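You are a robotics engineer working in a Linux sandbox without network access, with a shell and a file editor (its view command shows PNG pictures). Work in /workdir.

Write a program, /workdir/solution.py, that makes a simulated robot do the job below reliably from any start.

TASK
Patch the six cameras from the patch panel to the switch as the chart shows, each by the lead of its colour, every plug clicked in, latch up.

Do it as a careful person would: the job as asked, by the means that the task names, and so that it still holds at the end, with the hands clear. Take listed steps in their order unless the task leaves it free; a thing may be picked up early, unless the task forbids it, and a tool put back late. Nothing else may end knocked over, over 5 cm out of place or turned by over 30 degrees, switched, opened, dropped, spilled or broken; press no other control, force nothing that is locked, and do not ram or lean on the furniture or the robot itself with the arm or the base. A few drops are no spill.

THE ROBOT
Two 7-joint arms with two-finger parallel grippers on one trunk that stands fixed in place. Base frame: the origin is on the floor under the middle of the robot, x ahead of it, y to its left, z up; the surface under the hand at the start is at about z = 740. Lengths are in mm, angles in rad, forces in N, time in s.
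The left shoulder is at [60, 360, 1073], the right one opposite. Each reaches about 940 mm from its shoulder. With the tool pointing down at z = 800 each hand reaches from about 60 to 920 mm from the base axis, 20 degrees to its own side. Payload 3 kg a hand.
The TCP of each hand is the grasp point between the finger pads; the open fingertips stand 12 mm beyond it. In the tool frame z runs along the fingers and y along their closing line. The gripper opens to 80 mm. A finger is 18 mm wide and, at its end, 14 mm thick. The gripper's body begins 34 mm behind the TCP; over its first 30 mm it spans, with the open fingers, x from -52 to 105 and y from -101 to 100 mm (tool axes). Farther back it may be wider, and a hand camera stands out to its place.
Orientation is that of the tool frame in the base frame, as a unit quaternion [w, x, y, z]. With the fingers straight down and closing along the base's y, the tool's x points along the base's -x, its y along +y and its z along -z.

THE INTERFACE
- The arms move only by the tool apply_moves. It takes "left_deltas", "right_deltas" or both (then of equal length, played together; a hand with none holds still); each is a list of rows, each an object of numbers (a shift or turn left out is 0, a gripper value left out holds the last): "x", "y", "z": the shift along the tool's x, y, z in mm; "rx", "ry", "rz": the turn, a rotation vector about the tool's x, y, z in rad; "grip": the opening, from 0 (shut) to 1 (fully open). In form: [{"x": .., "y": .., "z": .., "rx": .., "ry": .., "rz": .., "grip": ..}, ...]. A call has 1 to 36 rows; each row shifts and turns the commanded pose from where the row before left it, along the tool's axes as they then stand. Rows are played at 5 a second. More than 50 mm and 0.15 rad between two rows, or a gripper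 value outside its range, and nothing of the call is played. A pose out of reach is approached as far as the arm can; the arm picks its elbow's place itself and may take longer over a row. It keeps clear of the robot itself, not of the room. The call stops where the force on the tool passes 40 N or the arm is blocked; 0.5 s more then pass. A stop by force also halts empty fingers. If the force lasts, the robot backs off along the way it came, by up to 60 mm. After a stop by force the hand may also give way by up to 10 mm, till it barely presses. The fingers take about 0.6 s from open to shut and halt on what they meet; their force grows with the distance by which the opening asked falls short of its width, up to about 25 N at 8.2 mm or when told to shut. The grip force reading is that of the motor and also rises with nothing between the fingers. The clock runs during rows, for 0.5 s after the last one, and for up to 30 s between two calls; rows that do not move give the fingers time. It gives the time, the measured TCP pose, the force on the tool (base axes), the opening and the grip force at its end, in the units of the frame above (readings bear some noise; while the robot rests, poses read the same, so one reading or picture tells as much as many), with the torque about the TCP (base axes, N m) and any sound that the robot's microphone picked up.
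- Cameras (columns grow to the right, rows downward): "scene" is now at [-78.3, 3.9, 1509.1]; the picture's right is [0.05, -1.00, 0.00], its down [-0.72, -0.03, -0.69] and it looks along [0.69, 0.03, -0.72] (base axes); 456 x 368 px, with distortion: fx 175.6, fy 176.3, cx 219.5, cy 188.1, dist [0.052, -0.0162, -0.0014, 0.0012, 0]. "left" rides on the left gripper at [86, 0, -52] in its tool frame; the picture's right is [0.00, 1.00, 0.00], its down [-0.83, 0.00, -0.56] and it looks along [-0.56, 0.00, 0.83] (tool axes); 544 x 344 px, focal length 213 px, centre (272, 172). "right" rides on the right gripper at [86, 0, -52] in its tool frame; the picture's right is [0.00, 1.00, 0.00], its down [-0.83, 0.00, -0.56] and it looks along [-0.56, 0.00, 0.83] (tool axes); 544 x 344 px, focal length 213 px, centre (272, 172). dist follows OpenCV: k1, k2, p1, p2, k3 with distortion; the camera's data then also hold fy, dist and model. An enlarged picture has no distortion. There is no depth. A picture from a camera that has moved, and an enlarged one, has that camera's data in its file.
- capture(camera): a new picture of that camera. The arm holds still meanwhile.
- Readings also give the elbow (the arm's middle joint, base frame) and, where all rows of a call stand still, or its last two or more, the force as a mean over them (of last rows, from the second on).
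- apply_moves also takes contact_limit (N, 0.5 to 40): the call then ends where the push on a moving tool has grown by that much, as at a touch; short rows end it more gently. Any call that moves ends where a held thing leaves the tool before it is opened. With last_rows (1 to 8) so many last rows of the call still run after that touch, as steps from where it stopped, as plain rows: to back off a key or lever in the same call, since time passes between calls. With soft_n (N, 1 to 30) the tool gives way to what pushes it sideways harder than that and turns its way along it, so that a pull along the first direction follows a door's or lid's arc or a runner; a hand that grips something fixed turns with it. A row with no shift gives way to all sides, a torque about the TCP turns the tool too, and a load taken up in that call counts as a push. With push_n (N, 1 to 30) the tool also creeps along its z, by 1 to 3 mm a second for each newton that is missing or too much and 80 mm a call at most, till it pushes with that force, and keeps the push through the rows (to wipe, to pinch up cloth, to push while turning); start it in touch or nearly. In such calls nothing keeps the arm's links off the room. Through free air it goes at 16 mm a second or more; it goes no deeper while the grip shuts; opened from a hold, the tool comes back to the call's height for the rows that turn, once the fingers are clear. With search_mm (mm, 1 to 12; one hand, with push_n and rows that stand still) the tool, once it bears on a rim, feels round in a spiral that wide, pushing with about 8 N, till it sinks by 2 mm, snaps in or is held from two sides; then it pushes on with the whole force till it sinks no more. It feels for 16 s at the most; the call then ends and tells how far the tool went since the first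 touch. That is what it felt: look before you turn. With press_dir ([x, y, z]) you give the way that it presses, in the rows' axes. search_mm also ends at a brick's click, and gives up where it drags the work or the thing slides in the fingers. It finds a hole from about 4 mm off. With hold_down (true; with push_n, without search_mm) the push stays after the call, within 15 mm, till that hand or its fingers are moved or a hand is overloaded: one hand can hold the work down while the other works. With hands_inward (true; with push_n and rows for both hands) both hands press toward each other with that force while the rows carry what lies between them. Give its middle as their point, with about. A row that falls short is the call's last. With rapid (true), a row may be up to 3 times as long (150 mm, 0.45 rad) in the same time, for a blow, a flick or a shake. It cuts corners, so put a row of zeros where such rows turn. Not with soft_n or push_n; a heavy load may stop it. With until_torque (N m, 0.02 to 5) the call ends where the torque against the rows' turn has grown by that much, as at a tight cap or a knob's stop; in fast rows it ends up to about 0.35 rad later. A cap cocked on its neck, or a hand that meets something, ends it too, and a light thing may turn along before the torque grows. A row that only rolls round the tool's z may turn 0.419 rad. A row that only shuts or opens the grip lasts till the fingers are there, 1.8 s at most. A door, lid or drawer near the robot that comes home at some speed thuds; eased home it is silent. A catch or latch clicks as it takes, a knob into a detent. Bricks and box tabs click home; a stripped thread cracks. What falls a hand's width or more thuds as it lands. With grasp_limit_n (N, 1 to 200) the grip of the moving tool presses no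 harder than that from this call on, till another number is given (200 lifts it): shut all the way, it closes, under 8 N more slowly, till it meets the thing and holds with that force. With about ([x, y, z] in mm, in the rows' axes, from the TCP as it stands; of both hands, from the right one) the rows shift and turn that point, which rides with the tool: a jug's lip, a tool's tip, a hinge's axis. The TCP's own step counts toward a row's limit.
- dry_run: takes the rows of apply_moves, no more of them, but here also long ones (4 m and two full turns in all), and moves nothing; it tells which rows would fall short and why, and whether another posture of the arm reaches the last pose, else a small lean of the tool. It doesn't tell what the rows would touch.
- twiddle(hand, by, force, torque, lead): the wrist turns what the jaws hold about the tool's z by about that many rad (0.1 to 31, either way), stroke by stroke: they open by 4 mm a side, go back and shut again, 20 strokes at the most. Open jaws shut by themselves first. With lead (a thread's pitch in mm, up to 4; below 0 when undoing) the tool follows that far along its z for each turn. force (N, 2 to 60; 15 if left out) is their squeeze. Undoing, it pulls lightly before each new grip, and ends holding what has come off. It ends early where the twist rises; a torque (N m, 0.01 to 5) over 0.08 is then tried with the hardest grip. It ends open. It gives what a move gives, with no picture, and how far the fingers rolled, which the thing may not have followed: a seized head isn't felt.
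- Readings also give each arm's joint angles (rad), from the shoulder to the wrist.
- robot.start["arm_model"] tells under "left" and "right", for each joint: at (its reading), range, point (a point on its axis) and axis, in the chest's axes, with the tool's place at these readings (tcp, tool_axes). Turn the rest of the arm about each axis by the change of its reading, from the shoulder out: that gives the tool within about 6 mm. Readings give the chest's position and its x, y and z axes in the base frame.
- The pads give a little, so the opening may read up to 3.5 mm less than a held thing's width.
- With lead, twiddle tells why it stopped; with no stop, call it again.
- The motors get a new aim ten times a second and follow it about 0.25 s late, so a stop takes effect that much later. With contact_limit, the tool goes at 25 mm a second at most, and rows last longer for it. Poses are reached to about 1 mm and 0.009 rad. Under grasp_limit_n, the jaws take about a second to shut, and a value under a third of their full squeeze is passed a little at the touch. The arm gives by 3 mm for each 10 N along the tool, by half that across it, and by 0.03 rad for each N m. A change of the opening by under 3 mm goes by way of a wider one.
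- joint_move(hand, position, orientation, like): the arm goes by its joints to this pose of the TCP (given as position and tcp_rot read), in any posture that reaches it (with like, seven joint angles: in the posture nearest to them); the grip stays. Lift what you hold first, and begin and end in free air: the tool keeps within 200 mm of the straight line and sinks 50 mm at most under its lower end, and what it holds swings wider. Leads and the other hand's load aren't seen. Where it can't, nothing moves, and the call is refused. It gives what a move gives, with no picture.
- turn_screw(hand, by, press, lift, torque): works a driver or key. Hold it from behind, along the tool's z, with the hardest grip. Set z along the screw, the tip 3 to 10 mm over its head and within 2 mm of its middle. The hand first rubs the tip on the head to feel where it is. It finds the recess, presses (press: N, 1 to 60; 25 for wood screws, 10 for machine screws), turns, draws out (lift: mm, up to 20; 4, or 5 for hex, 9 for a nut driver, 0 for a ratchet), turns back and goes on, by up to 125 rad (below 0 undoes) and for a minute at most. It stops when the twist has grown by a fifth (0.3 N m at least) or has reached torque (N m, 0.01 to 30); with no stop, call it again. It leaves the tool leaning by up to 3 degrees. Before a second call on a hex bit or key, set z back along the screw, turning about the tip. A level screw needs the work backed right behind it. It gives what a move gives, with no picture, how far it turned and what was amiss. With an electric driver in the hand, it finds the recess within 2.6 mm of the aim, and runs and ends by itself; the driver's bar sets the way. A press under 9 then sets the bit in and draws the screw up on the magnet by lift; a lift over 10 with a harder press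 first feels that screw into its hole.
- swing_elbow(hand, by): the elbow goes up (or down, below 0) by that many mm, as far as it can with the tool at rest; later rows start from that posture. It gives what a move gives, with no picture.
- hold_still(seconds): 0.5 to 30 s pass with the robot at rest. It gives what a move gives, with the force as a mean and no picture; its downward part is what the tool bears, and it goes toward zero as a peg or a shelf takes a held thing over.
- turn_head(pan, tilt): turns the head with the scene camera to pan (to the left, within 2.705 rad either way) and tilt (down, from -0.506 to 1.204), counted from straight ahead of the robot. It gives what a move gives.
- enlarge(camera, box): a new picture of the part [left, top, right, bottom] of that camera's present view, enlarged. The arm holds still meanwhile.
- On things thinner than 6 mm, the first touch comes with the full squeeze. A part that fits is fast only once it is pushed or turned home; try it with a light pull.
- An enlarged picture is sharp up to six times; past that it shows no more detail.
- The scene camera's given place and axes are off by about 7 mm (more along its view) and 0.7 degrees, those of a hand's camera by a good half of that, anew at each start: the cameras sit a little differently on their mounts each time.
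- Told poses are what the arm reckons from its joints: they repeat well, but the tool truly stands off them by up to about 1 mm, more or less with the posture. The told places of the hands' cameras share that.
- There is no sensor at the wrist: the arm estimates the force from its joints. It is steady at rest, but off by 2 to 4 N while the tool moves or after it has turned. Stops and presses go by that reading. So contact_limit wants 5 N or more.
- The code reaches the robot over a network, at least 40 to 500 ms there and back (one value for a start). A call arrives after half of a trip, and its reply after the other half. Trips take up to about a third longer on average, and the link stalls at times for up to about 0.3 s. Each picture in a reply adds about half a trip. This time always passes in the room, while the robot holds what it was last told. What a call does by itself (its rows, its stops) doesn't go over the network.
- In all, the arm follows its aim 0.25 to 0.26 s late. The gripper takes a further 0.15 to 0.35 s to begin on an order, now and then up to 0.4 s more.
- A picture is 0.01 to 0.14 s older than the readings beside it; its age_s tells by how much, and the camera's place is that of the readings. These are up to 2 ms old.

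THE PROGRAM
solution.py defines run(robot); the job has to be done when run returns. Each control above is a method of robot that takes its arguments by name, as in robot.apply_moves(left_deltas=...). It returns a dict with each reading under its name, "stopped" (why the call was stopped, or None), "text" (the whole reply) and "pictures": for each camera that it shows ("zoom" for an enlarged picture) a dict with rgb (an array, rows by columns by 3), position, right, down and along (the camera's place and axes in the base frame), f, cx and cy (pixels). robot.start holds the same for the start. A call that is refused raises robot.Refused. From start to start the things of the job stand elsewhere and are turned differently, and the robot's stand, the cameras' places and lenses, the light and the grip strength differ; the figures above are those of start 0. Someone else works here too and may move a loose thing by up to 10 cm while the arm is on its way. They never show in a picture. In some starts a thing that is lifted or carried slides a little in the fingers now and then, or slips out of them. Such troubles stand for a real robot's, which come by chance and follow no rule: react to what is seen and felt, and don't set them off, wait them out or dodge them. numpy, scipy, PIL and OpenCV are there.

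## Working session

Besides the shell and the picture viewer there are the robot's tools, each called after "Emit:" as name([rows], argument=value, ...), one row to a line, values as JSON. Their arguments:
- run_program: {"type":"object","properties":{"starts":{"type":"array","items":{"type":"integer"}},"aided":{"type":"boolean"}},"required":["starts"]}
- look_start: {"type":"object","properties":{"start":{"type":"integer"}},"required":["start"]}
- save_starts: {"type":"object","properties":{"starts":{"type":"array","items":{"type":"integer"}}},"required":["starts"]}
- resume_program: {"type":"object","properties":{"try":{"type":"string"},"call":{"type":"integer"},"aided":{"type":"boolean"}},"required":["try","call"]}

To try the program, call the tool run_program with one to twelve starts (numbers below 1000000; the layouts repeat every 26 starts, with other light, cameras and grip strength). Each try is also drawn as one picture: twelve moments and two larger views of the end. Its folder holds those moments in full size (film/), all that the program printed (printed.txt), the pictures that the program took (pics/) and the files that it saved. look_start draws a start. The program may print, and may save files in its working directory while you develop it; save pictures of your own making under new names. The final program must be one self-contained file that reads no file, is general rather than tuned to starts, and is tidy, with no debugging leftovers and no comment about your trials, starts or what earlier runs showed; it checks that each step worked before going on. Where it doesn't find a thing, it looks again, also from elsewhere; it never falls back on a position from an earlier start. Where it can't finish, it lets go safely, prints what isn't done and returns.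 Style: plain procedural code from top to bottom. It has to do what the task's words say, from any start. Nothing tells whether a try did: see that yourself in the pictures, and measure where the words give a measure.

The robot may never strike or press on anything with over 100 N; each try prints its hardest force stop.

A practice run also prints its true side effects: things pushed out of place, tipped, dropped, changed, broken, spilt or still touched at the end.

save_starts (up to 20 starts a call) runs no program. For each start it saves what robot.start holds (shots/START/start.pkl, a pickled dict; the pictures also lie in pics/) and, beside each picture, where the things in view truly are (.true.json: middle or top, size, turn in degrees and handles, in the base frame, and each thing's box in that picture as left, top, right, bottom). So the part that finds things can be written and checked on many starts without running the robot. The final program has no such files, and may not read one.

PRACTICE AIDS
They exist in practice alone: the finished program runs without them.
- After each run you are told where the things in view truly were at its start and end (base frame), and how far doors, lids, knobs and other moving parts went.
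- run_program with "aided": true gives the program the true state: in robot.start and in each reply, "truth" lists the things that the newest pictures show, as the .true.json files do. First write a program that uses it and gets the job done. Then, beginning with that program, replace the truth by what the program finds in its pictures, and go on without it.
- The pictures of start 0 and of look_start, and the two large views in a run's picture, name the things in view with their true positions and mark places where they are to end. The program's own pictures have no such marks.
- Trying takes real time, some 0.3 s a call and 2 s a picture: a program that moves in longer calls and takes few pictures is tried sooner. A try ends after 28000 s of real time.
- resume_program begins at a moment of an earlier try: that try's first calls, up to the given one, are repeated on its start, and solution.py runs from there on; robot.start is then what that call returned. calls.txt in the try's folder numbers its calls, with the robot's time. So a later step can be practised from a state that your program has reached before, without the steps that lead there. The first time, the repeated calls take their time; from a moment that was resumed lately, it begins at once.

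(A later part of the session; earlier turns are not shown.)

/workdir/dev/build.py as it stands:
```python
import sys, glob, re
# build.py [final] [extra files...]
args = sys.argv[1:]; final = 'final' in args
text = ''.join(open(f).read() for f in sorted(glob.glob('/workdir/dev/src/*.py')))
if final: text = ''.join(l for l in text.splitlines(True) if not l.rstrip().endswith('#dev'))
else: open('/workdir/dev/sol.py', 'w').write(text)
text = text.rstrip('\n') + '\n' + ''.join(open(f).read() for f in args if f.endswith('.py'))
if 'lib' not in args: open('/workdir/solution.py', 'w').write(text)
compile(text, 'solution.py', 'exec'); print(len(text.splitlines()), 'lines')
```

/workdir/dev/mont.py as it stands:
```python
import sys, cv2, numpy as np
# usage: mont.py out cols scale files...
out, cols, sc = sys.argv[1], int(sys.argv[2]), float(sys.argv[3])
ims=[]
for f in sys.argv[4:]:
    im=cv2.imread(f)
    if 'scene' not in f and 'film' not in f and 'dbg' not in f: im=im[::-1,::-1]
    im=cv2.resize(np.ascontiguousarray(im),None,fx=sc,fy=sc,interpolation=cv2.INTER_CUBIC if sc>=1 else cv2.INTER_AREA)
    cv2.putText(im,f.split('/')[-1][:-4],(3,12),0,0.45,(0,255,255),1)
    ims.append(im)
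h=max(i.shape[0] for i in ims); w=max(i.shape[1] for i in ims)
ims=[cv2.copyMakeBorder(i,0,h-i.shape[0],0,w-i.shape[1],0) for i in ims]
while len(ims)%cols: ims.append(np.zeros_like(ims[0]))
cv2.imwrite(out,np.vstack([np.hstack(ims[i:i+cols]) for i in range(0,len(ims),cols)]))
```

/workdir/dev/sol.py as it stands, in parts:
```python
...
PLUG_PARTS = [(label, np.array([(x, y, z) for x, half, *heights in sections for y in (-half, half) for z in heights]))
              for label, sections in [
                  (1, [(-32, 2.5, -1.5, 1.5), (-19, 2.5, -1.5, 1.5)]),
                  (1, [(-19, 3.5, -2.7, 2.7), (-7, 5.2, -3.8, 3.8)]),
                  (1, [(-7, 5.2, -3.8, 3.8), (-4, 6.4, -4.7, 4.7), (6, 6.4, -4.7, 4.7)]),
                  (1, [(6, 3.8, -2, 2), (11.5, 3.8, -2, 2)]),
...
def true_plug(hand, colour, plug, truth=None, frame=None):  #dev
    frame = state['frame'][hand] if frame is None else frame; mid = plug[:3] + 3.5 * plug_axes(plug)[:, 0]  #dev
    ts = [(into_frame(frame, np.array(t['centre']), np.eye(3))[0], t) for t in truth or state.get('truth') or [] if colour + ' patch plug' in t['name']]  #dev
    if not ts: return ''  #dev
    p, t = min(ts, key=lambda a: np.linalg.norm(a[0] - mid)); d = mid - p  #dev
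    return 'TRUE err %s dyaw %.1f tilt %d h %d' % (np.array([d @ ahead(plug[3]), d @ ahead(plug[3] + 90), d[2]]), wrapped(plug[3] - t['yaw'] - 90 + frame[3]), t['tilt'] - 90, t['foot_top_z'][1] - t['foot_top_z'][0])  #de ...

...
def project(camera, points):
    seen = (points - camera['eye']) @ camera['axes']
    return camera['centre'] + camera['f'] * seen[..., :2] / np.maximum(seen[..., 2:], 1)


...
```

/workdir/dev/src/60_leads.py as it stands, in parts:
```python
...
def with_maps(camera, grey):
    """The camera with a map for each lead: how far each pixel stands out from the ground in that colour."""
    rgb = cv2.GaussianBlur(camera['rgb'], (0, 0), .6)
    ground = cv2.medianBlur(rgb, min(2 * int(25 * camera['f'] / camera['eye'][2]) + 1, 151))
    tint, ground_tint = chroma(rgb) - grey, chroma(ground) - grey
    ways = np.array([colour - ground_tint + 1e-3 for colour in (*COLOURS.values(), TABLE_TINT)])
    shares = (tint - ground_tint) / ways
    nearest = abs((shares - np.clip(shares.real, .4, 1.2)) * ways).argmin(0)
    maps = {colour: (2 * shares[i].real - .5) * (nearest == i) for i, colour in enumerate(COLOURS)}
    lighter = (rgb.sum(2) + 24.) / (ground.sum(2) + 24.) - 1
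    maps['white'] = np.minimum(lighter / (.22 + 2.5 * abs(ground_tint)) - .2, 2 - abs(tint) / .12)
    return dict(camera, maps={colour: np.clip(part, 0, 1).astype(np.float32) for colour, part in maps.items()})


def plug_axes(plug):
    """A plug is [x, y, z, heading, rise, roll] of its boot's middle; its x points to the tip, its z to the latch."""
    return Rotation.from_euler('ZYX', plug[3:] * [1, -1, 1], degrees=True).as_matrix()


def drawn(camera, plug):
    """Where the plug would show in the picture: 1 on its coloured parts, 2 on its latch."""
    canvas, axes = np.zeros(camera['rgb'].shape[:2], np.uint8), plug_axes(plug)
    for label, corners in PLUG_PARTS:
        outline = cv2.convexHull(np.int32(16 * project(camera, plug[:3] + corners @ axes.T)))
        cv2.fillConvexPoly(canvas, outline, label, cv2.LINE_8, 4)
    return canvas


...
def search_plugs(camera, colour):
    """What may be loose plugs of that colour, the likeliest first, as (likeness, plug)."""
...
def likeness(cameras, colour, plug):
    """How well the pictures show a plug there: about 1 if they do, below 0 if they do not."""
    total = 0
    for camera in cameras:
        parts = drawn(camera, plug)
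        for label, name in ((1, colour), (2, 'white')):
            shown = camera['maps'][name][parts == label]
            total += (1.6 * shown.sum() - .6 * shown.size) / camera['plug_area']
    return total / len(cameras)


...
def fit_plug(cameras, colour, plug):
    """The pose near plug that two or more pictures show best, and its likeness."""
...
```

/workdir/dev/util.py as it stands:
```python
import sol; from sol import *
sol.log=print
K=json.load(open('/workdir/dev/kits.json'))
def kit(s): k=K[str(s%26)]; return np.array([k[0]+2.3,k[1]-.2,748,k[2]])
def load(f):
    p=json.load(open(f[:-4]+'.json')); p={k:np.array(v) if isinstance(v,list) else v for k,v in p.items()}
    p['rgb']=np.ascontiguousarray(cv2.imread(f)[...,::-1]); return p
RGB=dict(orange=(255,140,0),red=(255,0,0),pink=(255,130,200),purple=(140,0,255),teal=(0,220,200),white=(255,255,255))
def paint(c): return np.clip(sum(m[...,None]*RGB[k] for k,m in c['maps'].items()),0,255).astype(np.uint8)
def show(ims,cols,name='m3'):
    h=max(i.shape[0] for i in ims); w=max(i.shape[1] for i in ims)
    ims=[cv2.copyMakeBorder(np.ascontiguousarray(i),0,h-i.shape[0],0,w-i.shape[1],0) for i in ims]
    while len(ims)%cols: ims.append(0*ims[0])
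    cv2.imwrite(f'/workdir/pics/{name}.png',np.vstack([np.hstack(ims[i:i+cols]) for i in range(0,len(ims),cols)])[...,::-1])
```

View /workdir/pics/m3.png

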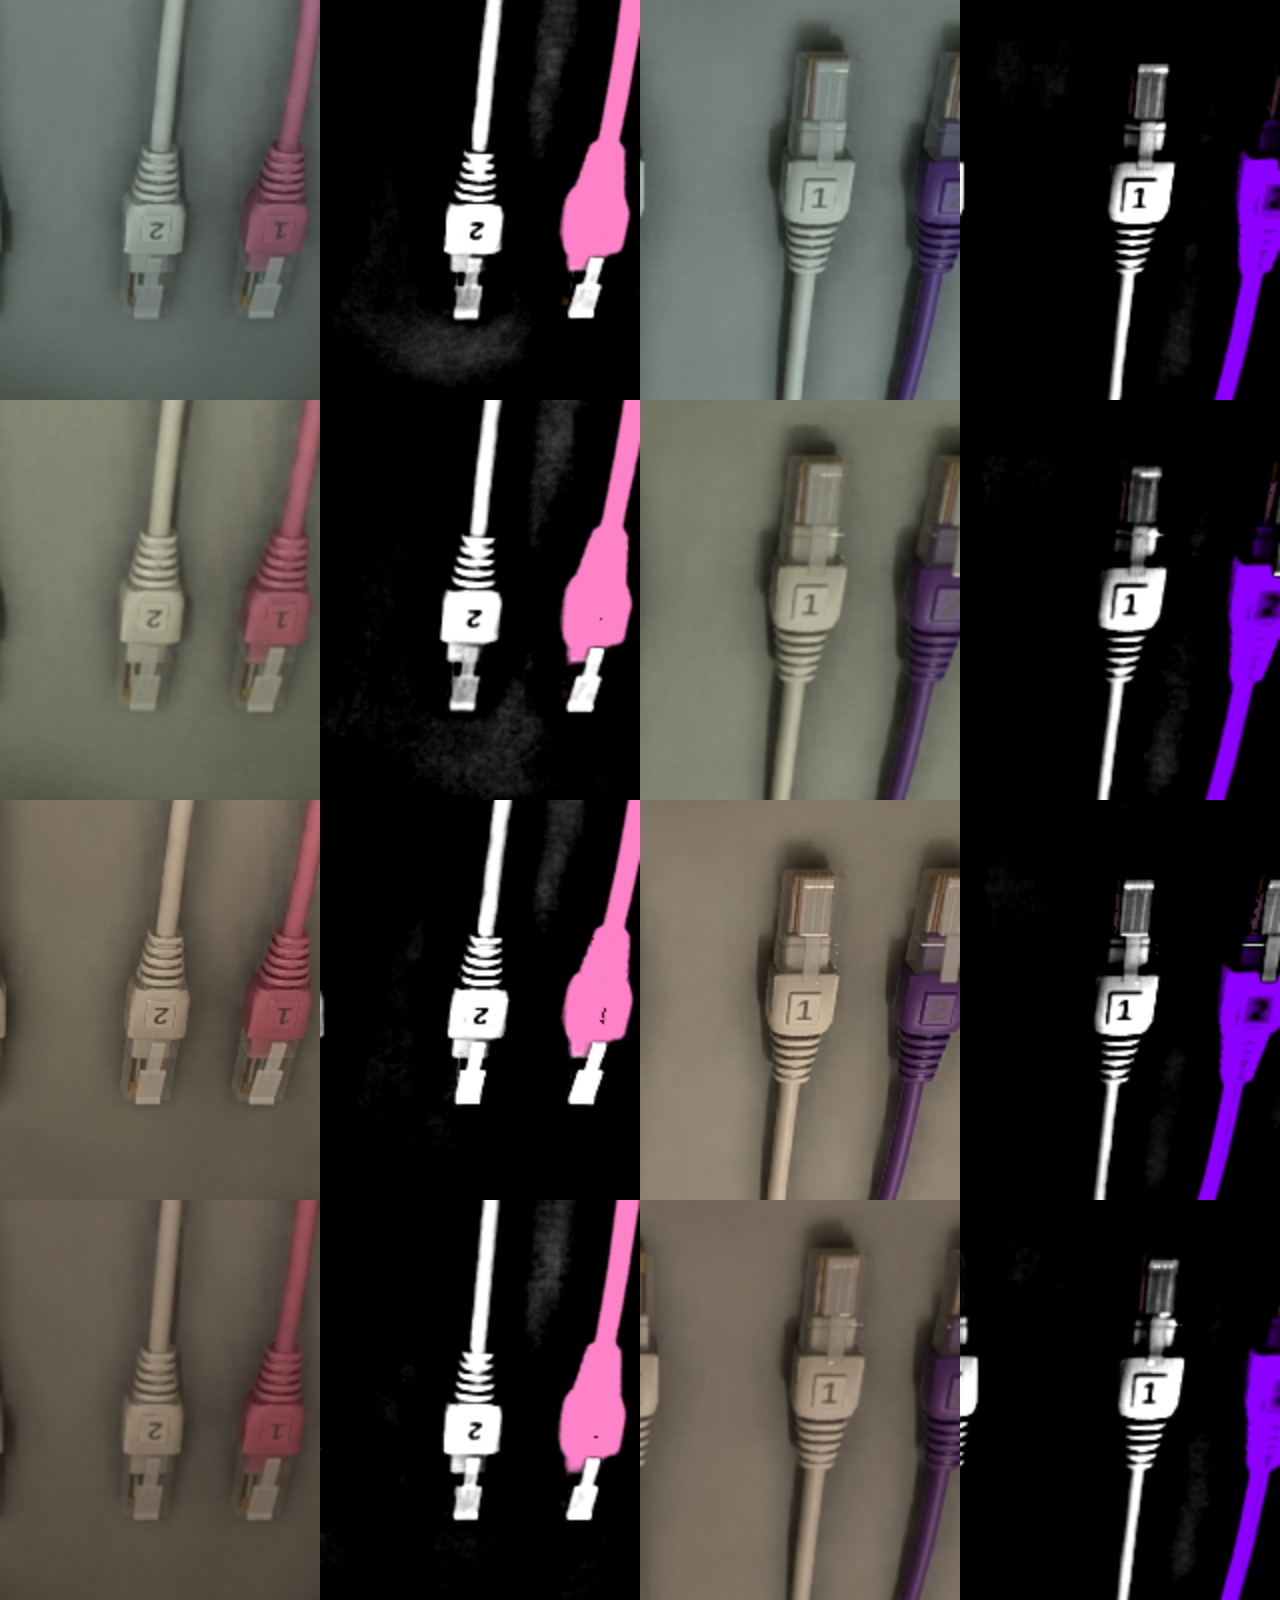

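```bash
cd /workdir/dev; python3 - <<'E'
p='src/60_leads.py'; s=open(p).read()
s=s.replace('''    maps['white'] = np.minimum(lighter / (.22 + 2.5 * abs(ground_tint)) - .2, 2 - abs(tint) / .12)
''','''    white = np.minimum(lighter / (.17 + 2.5 * abs(ground_tint)) - .25, 2 - abs(tint) / .12)
    maps['white'] = cv2.morphologyEx(white, cv2.MORPH_CLOSE, np.ones((2 * int(.9 * scale) + 1,) * 2))
''')
s=s.replace('''    ground = cv2.medianBlur(rgb, min(2 * int(25 * camera['f'] / camera['eye'][2]) + 1, 151))
''','''    scale = camera['f'] / camera['eye'][2]
    ground = cv2.medianBlur(rgb, min(2 * int(25 * scale) + 1, 151))
''')
s=s.replace('''def drawn(camera, plug):
    """Where the plug would show in the picture: 1 on its coloured parts, 2 on its latch."""
    canvas, axes = np.zeros(camera['rgb'].shape[:2], np.uint8), plug_axes(plug)
    for label, corners in PLUG_PARTS:
        outline = cv2.convexHull(np.int32(16 * project(camera, plug[:3] + corners @ axes.T)))
        cv2.fillConvexPoly(canvas, outline, label, cv2.LINE_8, 4)
''','''def drawn(camera, plug, top_only=False):
    """Where the plug would show in the picture: 1 on its coloured parts, 2 on its latch."""
    canvas, axes = np.zeros(camera['rgb'].shape[:2], np.uint8), plug_axes(plug)
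    for label, corners in PLUG_PARTS:
        points = plug[:3] + corners @ axes.T
        if top_only:
            points[:, 2] -= 1.6 * np.minimum(corners[:, 1:] @ axes[2, 1:], 0)
        cv2.fillConvexPoly(canvas, cv2.convexHull(np.int32(16 * project(camera, points))), label, cv2.LINE_8, 4)
''')
s=s.replace("parts = drawn(camera, plug)\n","parts = drawn(camera, plug, top_only=colour == 'white')   # white's shaded sides are as grey as the mat\n")
open(p,'w').write(s)
E
python3 build.py lib
cat > t11.py <<'E'
from util import *
import glob,sys
ims=[]
for f in sorted(glob.glob(f'/workdir/runs/013_start*/k*inspect_*.pkl'),key=lambda f:f.split('/')[-1]):
    col=f.split('_')[-1][:-4]
    cams,grey,fr,truth,guess=pickle.load(open(f,'rb')); t=time.time()
    cams=[with_maps(c,grey) for c in cams]
    plug,fit=fit_plug(cams,col,guess)
    print(f[14:],plug,'%.2f'%fit,true_plug(None,col,plug,truth,fr),'%.1fs'%(time.time()-t))
for f in sorted(glob.glob(f'/workdir/runs/013_start*/k008_survey.pkl')):
    c,grey,fr,truth=pickle.load(open(f,'rb')); c=with_maps(c,grey)
    for col in ('white','pink'): print(col, *['%.2f %s' % (a, p[[0, 1, 3]].astype(int)) for a, p in search_plugs(c,col)])
    ims+=[c['rgb'],paint(c)]
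show(ims[:4],2)
E
python3 t11.py
```

```text
596 lines
013_start9/k004_inspect_teal.pkl [-239.2  -54.4    4.3   90.     0.     0. ] 0.66  0.3s
013_start5/k004_inspect_teal.pkl [-195.8  -53.3    5.    90.7    1.     0. ] 0.70  0.3s
013_start1/k004_inspect_teal.pkl [-197.3  -57.9    6.1   90.     0.     2.9] 0.70  0.3s
013_start13/k004_inspect_teal.pkl [-194.8  -56.5    6.1   90.     0.     0. ] 0.68  0.3s
013_start9/k005_inspect_teal.pkl [-196.7  -56.5    4.6   90.    -1.     0. ] 0.65  0.3s
013_start5/k005_inspect_teal.pkl [-239.4  -54.9    5.4   90.    -5.     0. ] 0.65  0.3s
013_start1/k005_inspect_teal.pkl [-235.9  -57.3    4.6   90.    -3.     0. ] 0.65  0.3s
013_start13/k005_inspect_teal.pkl [-236.7  -54.3    5.    90.7   -3.8    0. ] 0.66  0.3s
013_start9/k006_inspect_red.pkl [-57.1 -54.7   5.8  90.5   1.    0. ] 0.63 TRUE err [-0.1  3.   0.1] dyaw 0.6 tilt 0 h 10 0.3s
013_start5/k006_inspect_red.pkl [-55.4 -53.4   4.3  90.5   0.    0. ] 0.65 TRUE err [ 1.8  0.  -0.6] dyaw 0.9 tilt 0 h 10 0.3s
013_start1/k006_inspect_red.pkl [-56.9 -56.9   5.   89.8   2.    0. ] 0.66 TRUE err [-1.8  1.6 -0.2] dyaw 0.2 tilt 0 h 10 0.3s
013_start13/k006_inspect_red.pkl [-54.7 -56.3   5.8  90.5   0.    0. ] 0.64 TRUE err [-1.4 -0.7  0.9] dyaw 0.1 tilt 0 h 10 0.3s
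013_start9/k007_inspect_red.pkl [-98.5 -56.3   5.   90.5  -3.    0. ] 0.65 TRUE err [-2.1  2.4 -0.9] dyaw 0.6 tilt 0 h 10 0.3s
013_start5/k007_inspect_red.pkl [-99.3 -55.1   4.2  90.5  -3.    0. ] 0.64 TRUE err [-0.1  1.9 -0.8] dyaw 0.9 tilt 0 h 10 0.3s
013_start1/k007_inspect_red.pkl [-96.  -56.7   5.   90.   -3.    0. ] 0.64 TRUE err [-1.1 -1.2 -0.5] dyaw 0.4 tilt 0 h 10 0.3s
013_start13/k007_inspect_red.pkl [-96.8 -53.9   5.4  90.5  -1.    2.9] 0.66 TRUE err [ 0.5 -0.6  0.5] dyaw 0.1 tilt 0 h 10 0.3s
013_start9/k009_inspect_white.pkl [-128.    55.3    5.   -89.3    0.     0. ] 0.63 TRUE err [ 0.8 -2.8 -1. ] dyaw 1.1 tilt 0 h 10 0.3s
013_start5/k009_inspect_white.pkl [-126.2   55.8    4.6  -90.     0.     0. ] 0.57 TRUE err [-0.2  0.3  0.2] dyaw 0.5 tilt 0 h 10 0.3s
013_start1/k009_inspect_white.pkl [-126.7   53.8    4.2  -89.3    1.     0. ] 0.55 TRUE err [ 1.9 -1.1 -0.8] dyaw 1.1 tilt 0 h 10 0.3s
013_start13/k009_inspect_white.pkl [-125.4   53.5    4.2  -89.3    0.     0. ] 0.58 TRUE err [ 2.1  1.5 -0.6] dyaw 0.4 tilt 0 h 10 0.3s
013_start9/k010_inspect_white.pkl [-167.7   57.6    4.2  -89.3    0.     0. ] 0.36 TRUE err [-1.9 -0.5 -1.7] dyaw 1.1 tilt 0 h 10 0.3s
013_start5/k010_inspect_white.pkl [-167.4   56.2    3.9  -90.     3.     0. ] 0.35 TRUE err [-0.4  1.2 -0.3] dyaw 0.5 tilt 0 h 10 0.3s
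013_start1/k010_inspect_white.pkl [-168.9   55.9    4.6  -89.9    2.     0. ] 0.44 TRUE err [ 0.3 -1.3 -0.3] dyaw 0.4 tilt 0 h 10 0.3s
013_start13/k010_inspect_white.pkl [-169.8   55.     4.2  -90.     1.     0. ] 0.39 TRUE err [ 0.1 -0.9 -0.5] dyaw -0.3 tilt 0 h 10 0.3s
013_start9/k011_inspect_purple.pkl [-239.8   57.     6.1  -90.     0.     0. ] 0.72 TRUE err [-1.1 -2.7  0.1] dyaw 0.3 tilt 0 h 10 0.2s
013_start5/k011_inspect_purple.pkl [-196.    56.5    5.4  -90.     1.     0. ] 0.68 TRUE err [-0.9  0.6  1. ] dyaw 0.5 tilt 0 h 10 0.3s
013_start1/k011_inspect_purple.pkl [-196.5   53.9    5.   -90.     1.     0. ] 0.67 TRUE err [ 2.  -0.9 -0. ] dyaw 0.4 tilt 0 h 10 0.2s
013_start13/k011_inspect_purple.pkl [-195.2   53.8    5.   -90.     0.     0. ] 0.70 TRUE err [1.7 1.7 0.2] dyaw -0.3 tilt 0 h 10 0.2s
013_start9/k012_inspect_purple.pkl [-195.3   57.5    5.8  -90.    -5.    -2.9] 0.39 TRUE err [-1.2 -0.1 -0.5] dyaw 0.3 tilt 0 h 10 0.3s
013_start5/k012_inspect_purple.pkl [-236.9   56.8    4.2  -90.    -6.     0. ] 0.44 TRUE err [-1.1  1.7 -0.5] dyaw 0.5 tilt 0 h 10 0.3s
013_start1/k012_inspect_purple.pkl [-238.6   56.2    4.2  -90.    -5.     0. ] 0.46 TRUE err [-0.7 -1.1 -1.2] dyaw 0.4 tilt 0 h 10 0.3s
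013_start13/k012_inspect_purple.pkl [-239.1   54.8    4.2  -90.     0.     0. ] 0.40 TRUE err [ 1.2 -0.2 -0.6] dyaw -0.3 tilt 0 h 10 0.3s
white 0.56 [-124   59  -90] 0.49 [-166   59  -90] 0.42 [-126  241   90] 0.40 [-531   27  100] 0.39 [-531  -78   80]
pink 0.71 [-55  52 -80] 0.69 [-98  53 -90] 0.44 [-103   89  100] 0.44 [-61  87 100] 0.41 [-49 238  80]
white 0.54 [-123   59  -90] 0.47 [-164   59  -90] 0.40 [-124  235   90] 0.34 [-120   94   80] 0.32 [-118  201  -90]
pink 0.69 [-53  52 -80] 0.65 [-96  53 -90] 0.45 [-59  87 100] 0.42 [-102   89  100] 0.40 [-47 232  80]
white 0.53 [-123   58  -90] 0.48 [-166   58  -90] 0.39 [-126  226   90] 0.33 [-120   99   80]
pink 0.71 [-53  55 -80] 0.67 [-96  55 -90] 0.45 [-59  90 100] 0.43 [-100   90  100] 0.41 [-55 231  90]
white 0.53 [-126   56  -90] 0.49 [-167   61  -90] 0.38 [-127  238   90] 0.37 [-531   47   80] 0.34 [-531  154  170]
pink 0.69 [-56  55 -80] 0.63 [-98  53 -80] 0.45 [-62  90 100] 0.43 [-104   89  100] 0.39 [-58 240  90]
```

View /workdir/pics/m3.png

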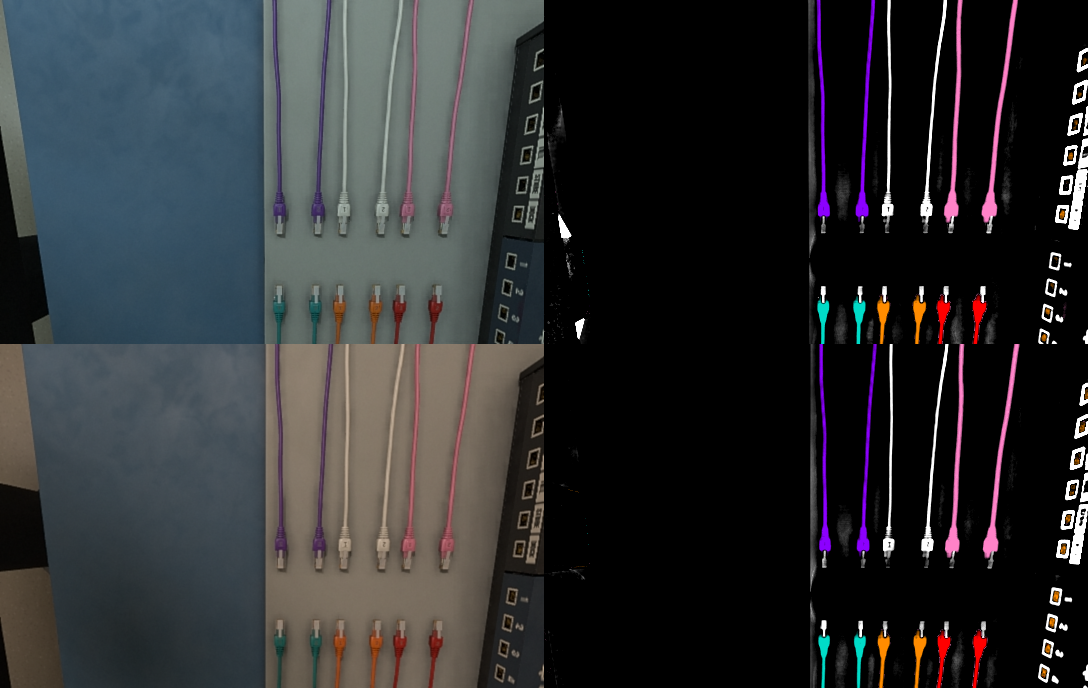

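```bash
cd /workdir/dev; ls ../runs/012_start130 ../runs/012_start0; cat e2.py; cat > t12.py <<'E'
from util import *
import glob
ims=[]
for s in (0,130,52):
    for f in sorted(glob.glob(f'/workdir/runs/012_start{s}/*_ref.pkl')+glob.glob(f'/workdir/runs/012_start{s}/*_held0.pkl')):
        d=pickle.load(open(f,'rb')); print(f,list(d)[:12])
        p=d['pictures']['zoom'] if 'pictures' in d else d
        ims.append(cv2.resize(p['rgb'][::-1,::-1],None,fx=.7,fy=.7))
show(ims,4)
E
python3 t12.py
```

```text
../runs/012_start0:
calls.txt
film
film.png
left_held0.pkl
left_held1.pkl
left_ref.pkl
log.txt
pics
printed.txt
right_held0.pkl
right_held1.pkl
right_held2.pkl
right_ref.pkl
solution.py

../runs/012_start130:
calls.txt
film
film.png
left_held0.pkl
left_held1.pkl
left_ref.pkl
log.txt
pics
printed.txt
right_held0.pkl
right_held1.pkl
right_held10.pkl
right_held11.pkl
right_held12.pkl
right_held2.pkl
right_held3.pkl
right_held4.pkl
right_held5.pkl
right_held6.pkl
right_held7.pkl
right_held8.pkl
right_held9.pkl
right_ref.pkl
solution.py
import json
def run(robot):
    begin(robot); n = start_no(); rng = np.random.default_rng(n)
    kx, ky, kyaw = json.load(open('/workdir/dev/kits.json'))[str(n % 26)]
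    def kit(x, y, z, yaw=0, pitch=0):
        q = complex(kx, ky) + complex(x, y) * np.exp(1j * np.radians(kyaw))
        return np.array([q.real, q.imag, z, yaw + kyaw, pitch])
    for hand, other, s, jy in (('right', 'left', -1, -164), ('left', 'right', 1, 164)):
        flip = (n // 26 + (s > 0)) % 2
        yaw = -s * 180 * flip; pitch = -12 if flip else 12
        yg = -s * 90 - (-s * 180 * flip)
        box = [192, 190, 352, 291] if flip else [200, 215, 344, 306]
        move(other, (kit(-215, -s * 330, 1000), 45))
        move(hand, (kit(-236, s * 58, 800, yg, pitch), 45), opening=26)
        move(hand, (kit(-236, s * 58, 770, yg, pitch), 12))
        move(hand, (kit(-236, s * 58, 764, yg, pitch), 3), (kit(-236, s * 58, 761, yg, pitch), 1.1))
        grip(hand, 0)
        z = measured(hand)[0][2]
        keep(hand + '_ref', dict(robot.enlarge(camera=hand, box=box), pose=measured(hand)))
        move(hand, (kit(-236, s * 58, 820, yg, pitch), 20), (kit(-180, s * 100, 830, yg / 2 + yaw / 2, pitch), 25), (kit(-100, jy, 810, yaw, pitch), 25), rest=2)
        z0 = 786 + z - 753
        for k, push in enumerate([1.5, 2, 2, 2, 3, 3, 3, 4, 4, 4, 5, 5, 6, 8]):
            dy, dz = rng.normal(0, 1.2, 2); width = [2, 3, 5][n // 52 % 3]
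            move(hand, (kit(-60, jy + dy, z0 + dz, yaw, pitch), 12))
            r = robot.enlarge(camera=hand, box=box); keep('%s_held%d' % (hand, k), dict(r, pose=measured(hand)))
            t = plugs_of(r).get('first purple') if s > 0 else None
            move(hand, (kit(-31, jy + dy, z0 + dz, yaw, pitch), 6), rest=1)
            R = state['aim'][hand][1]
            d = [float(v) for v in R.T @ (kit(1, 0, 0) - kit(0, 0, 0))[:3]]
            p0 = measured(hand)[0]; t0 = state['reading']['t']
            r = play(hand, [{'x': 0.}], state['aim'][hand], push_n=push, search_mm=width, press_dir=d)
            log('SEARCH', hand, 'flip', flip, 'w', width, 'push', push, 'from', (p0 - kit(-31, jy, z0)[:3])[1:].round(1), 'to', (measured(hand)[0] - kit(-14, jy, z0)[:3]).round(1), 'dt %.1f' % (r['t'] - t0), t and t['tilt'], [l[-22:] if 'went' in l else l[:70] for l in extra(r)])
            if 'snap' in r['text']: break
            move(hand, (aimed(hand) - [18, 0, 0, 0, 0], 4))
        else:
            continue
        log('PULL', move(hand, (aimed(hand) - [2.5, 0, 0, 0, 0], 1), rest=2)[hand + '_wrist_force'])
        move(hand, (aimed(hand) + [2, 0, 0, 0, 0], 1))
        grip(hand, 16)
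        move(hand, (aimed(hand) + [0, 0, 120, 0, 0], 20))
/workdir/runs/012_start0/left_held0.pkl ['stopped', 'text', '3.40 times; it has an f, cx and cy of its own', 'truth', 'pictures', 'pose']
/workdir/runs/012_start0/left_ref.pkl ['stopped', 'text', '3.40 times; it has an f, cx and cy of its own', 'truth', 'pictures', 'pose']
/workdir/runs/012_start0/right_held0.pkl ['stopped', 'text', '3.78 times; it has an f, cx and cy of its own', 'truth', 'pictures', 'pose']
/workdir/runs/012_start0/right_ref.pkl ['stopped', 'text', '3.78 times; it has an f, cx and cy of its own', 'truth', 'pictures', 'pose']
/workdir/runs/012_start130/left_held0.pkl ['stopped', 'text', '3.78 times; it has an f, cx and cy of its own', 'truth', 'pictures', 'pose']
/workdir/runs/012_start130/left_ref.pkl ['stopped', 'text', '3.78 times; it has an f, cx and cy of its own', 'truth', 'pictures', 'pose']
/workdir/runs/012_start130/right_held0.pkl ['stopped', 'text', '3.40 times; it has an f, cx and cy of its own', 'truth', 'pictures', 'pose']
/workdir/runs/012_start130/right_ref.pkl ['stopped', 'text', '3.40 times; it has an f, cx and cy of its own', 'truth', 'pictures', 'pose']
/workdir/runs/012_start52/left_held0.pkl ['stopped', 'text', '3.40 times; it has an f, cx and cy of its own', 'truth', 'pictures', 'pose']
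/workdir/runs/012_start52/left_ref.pkl ['stopped', 'text', '3.40 times; it has an f, cx and cy of its own', 'truth', 'pictures', 'pose']
/workdir/runs/012_start52/right_held0.pkl ['stopped', 'text', '3.78 times; it has an f, cx and cy of its own', 'truth', 'pictures', 'pose']
/workdir/runs/012_start52/right_ref.pkl ['stopped', 'text', '3.78 times; it has an f, cx and cy of its own', 'truth', 'pictures', 'pose']
```

View /workdir/pics/m3.png

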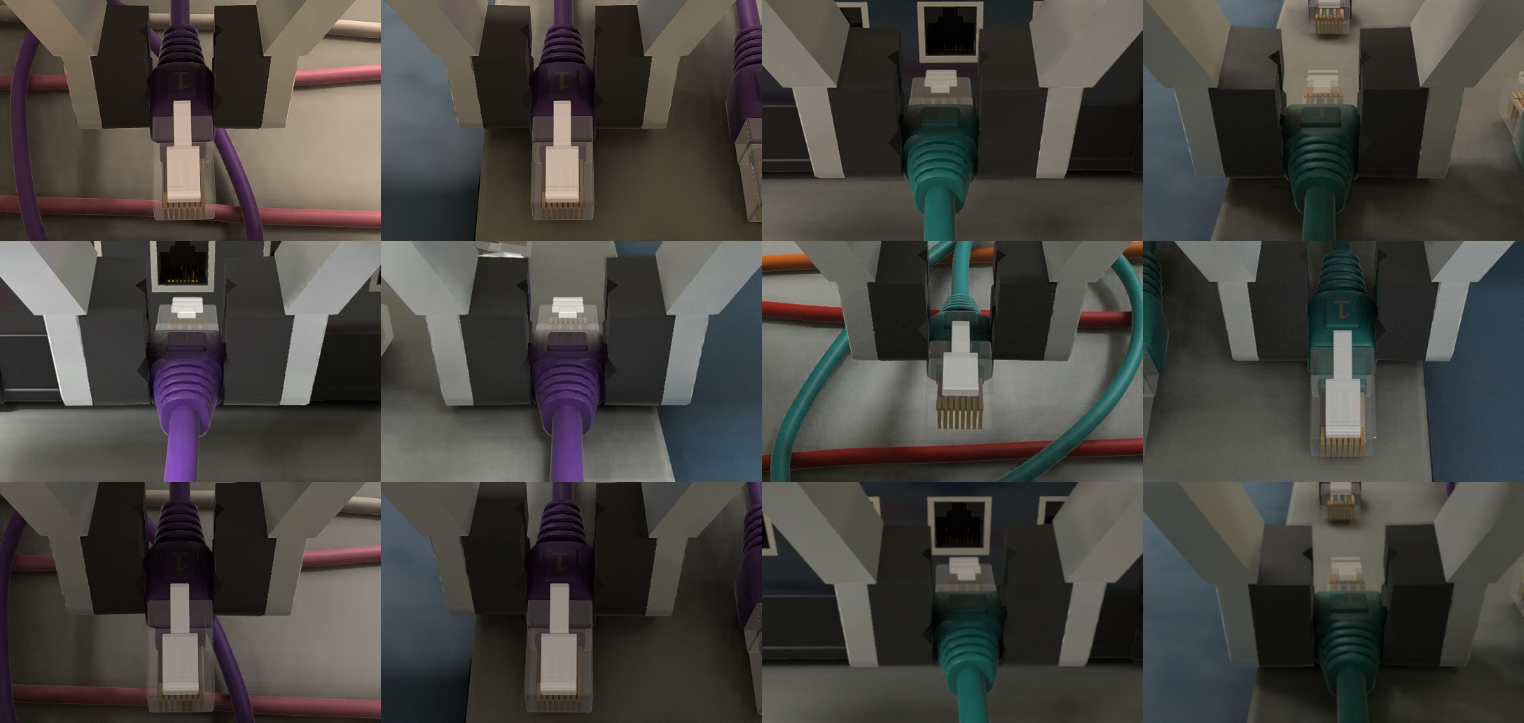

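```bash
cd /workdir; sed -n '/^def run/,$p' runs/010_start0/solution.py; cat runs/010_start0/printed.txt | tail -5; ls runs/010_start0/film runs/010_start0/pics; nproc
```

```text
def run(robot):
    begin(robot)
    t0 = time.time()
    log(os.getcwd(), os.cpu_count(), os.path.exists('/workdir/dev/base.py'))
    (tolerance if abs(robot.start['pictures']['scene']['f'] - 175.6) < .01 else fan)(robot)
    log(time.time() - t0)
runs/010_start0/film:
00_0s.png
01_12s.png
02_18s.png
03_29s.png
04_34s.png
05_45s.png
06_51s.png
07_61s.png
08_67s.png
09_78s.png
10_83s.png
11_90s.png

runs/010_start0/pics:
000_left.json
000_left.png
000_right.json
000_right.png
000_scene.json
000_scene.png
064_zoom.json
064_zoom.png
2
```

View /workdir/runs/010_start0/film.png

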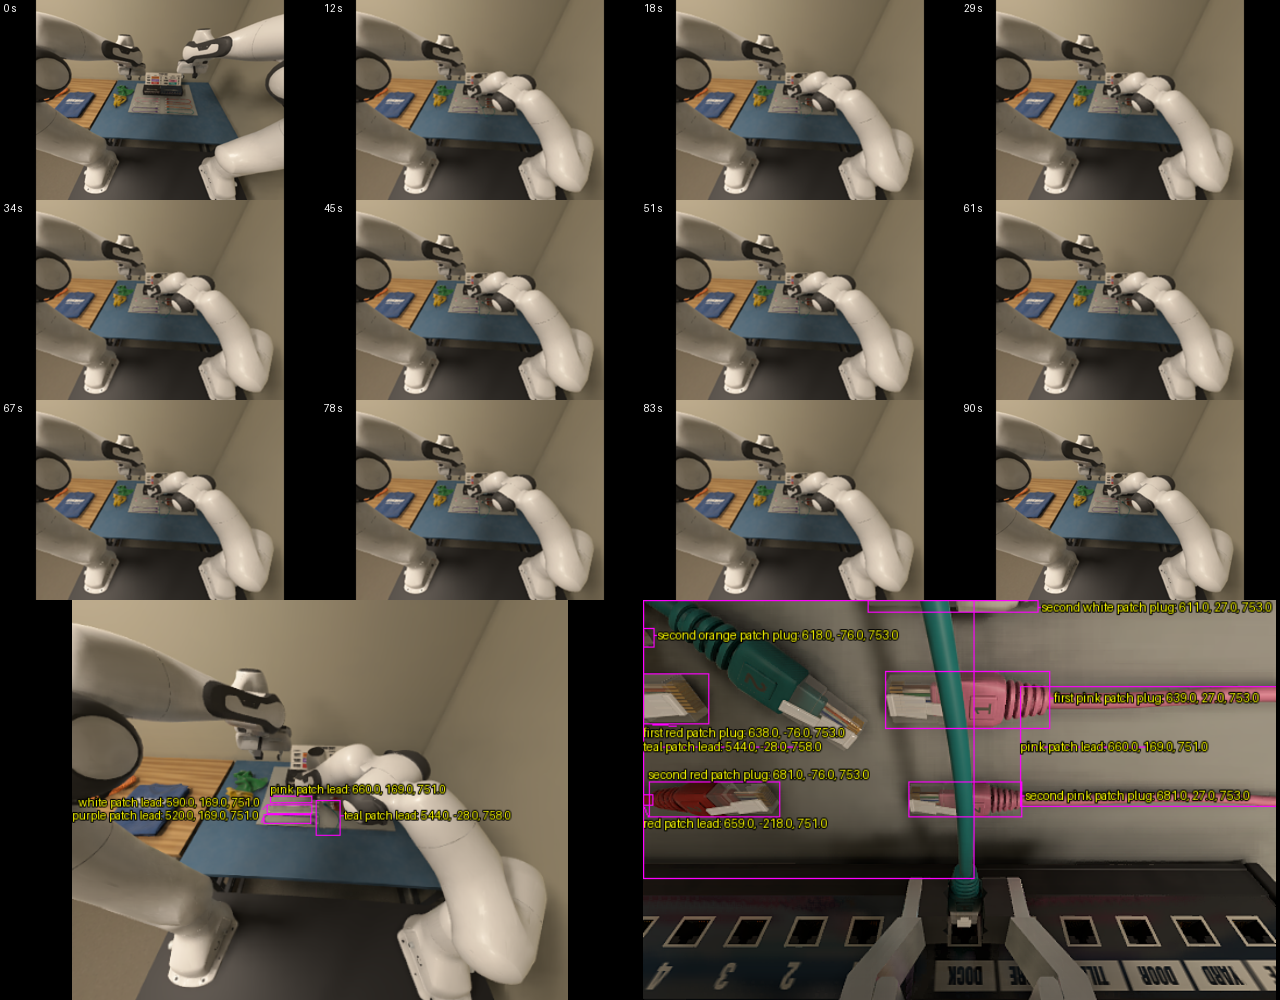

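```bash
cd /workdir; sed -n '/^def fan/,/^def run/p' runs/010_start0/solution.py; ls runs/010_start26/pics | grep png | tr '\n' ' '; python3 dev/mont.py pics/m.png 3 .8 $(ls runs/010_start26/pics/*.png | grep -v 000_ | head -12)
```

```text
def fan(robot):
    for hand, s in (('right', -1), ('left', 1)):
        xs = [-236, -194, -166, -124, -96, -54]
        for i, ang in enumerate([58, 53, 47, 42, 36, 30]):
            x = xs[i]; y = 88.; a0 = 0
            if i >= 4:
                go(robot, hand, kit(x + 17, s * 100, 840), ori(0, 28), grip=0)
                go(robot, hand, kit(x + 17, s * 100, 763), step=15)
                x2 = -115
                go(robot, hand, kit(x2 + 9, s * 102, 763), step=8)
                go(robot, hand, kit(x2 + 12, s * 102, 830))
                a0 = (x - x2) / 4
                go(robot, hand, kit(x2 - 3, s * 92, 830), ori(-s * (90 + a0), 0), grip=.4)
                r = robot.capture(camera=hand)
                xg, y = x2 - 3, 92
            else:
                xg = x
                go(robot, hand, kit(xg, s * y, 800), ori(-s * 90, 0), grip=14 / 80)
            go(robot, hand, kit(xg, s * y, 760.5), step=12)
            grip(robot, hand, 0)
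            a = np.radians(ang); rad = 208
            tx, ty = x - rad * np.sin(a), 300 - rad * np.cos(a)
            go(robot, hand, kit(xg, s * y, 772))
            if i < 4:
                go(robot, hand, kit(x - rad * np.sin(a / 2), s * (300 - rad * np.cos(a / 2)), 772), ori(-s * (90 + ang / 2), 0), step=25)
            go(robot, hand, kit(tx, s * ty, 772), ori(-s * (90 + ang), 0), step=25)
            go(robot, hand, kit(tx, s * ty, 761 if tx > -285 else 754))
            grip(robot, hand, 14)
            go(robot, hand, kit(tx, s * ty, 800))
        go(robot, hand, [480, s * 300, 1000], ori(0, 0))
    over(robot)

def run(robot):
000_left.png 000_right.png 000_scene.png 053_right.png 070_right.png 130_left.png 145_left.png 158_left.png 
```

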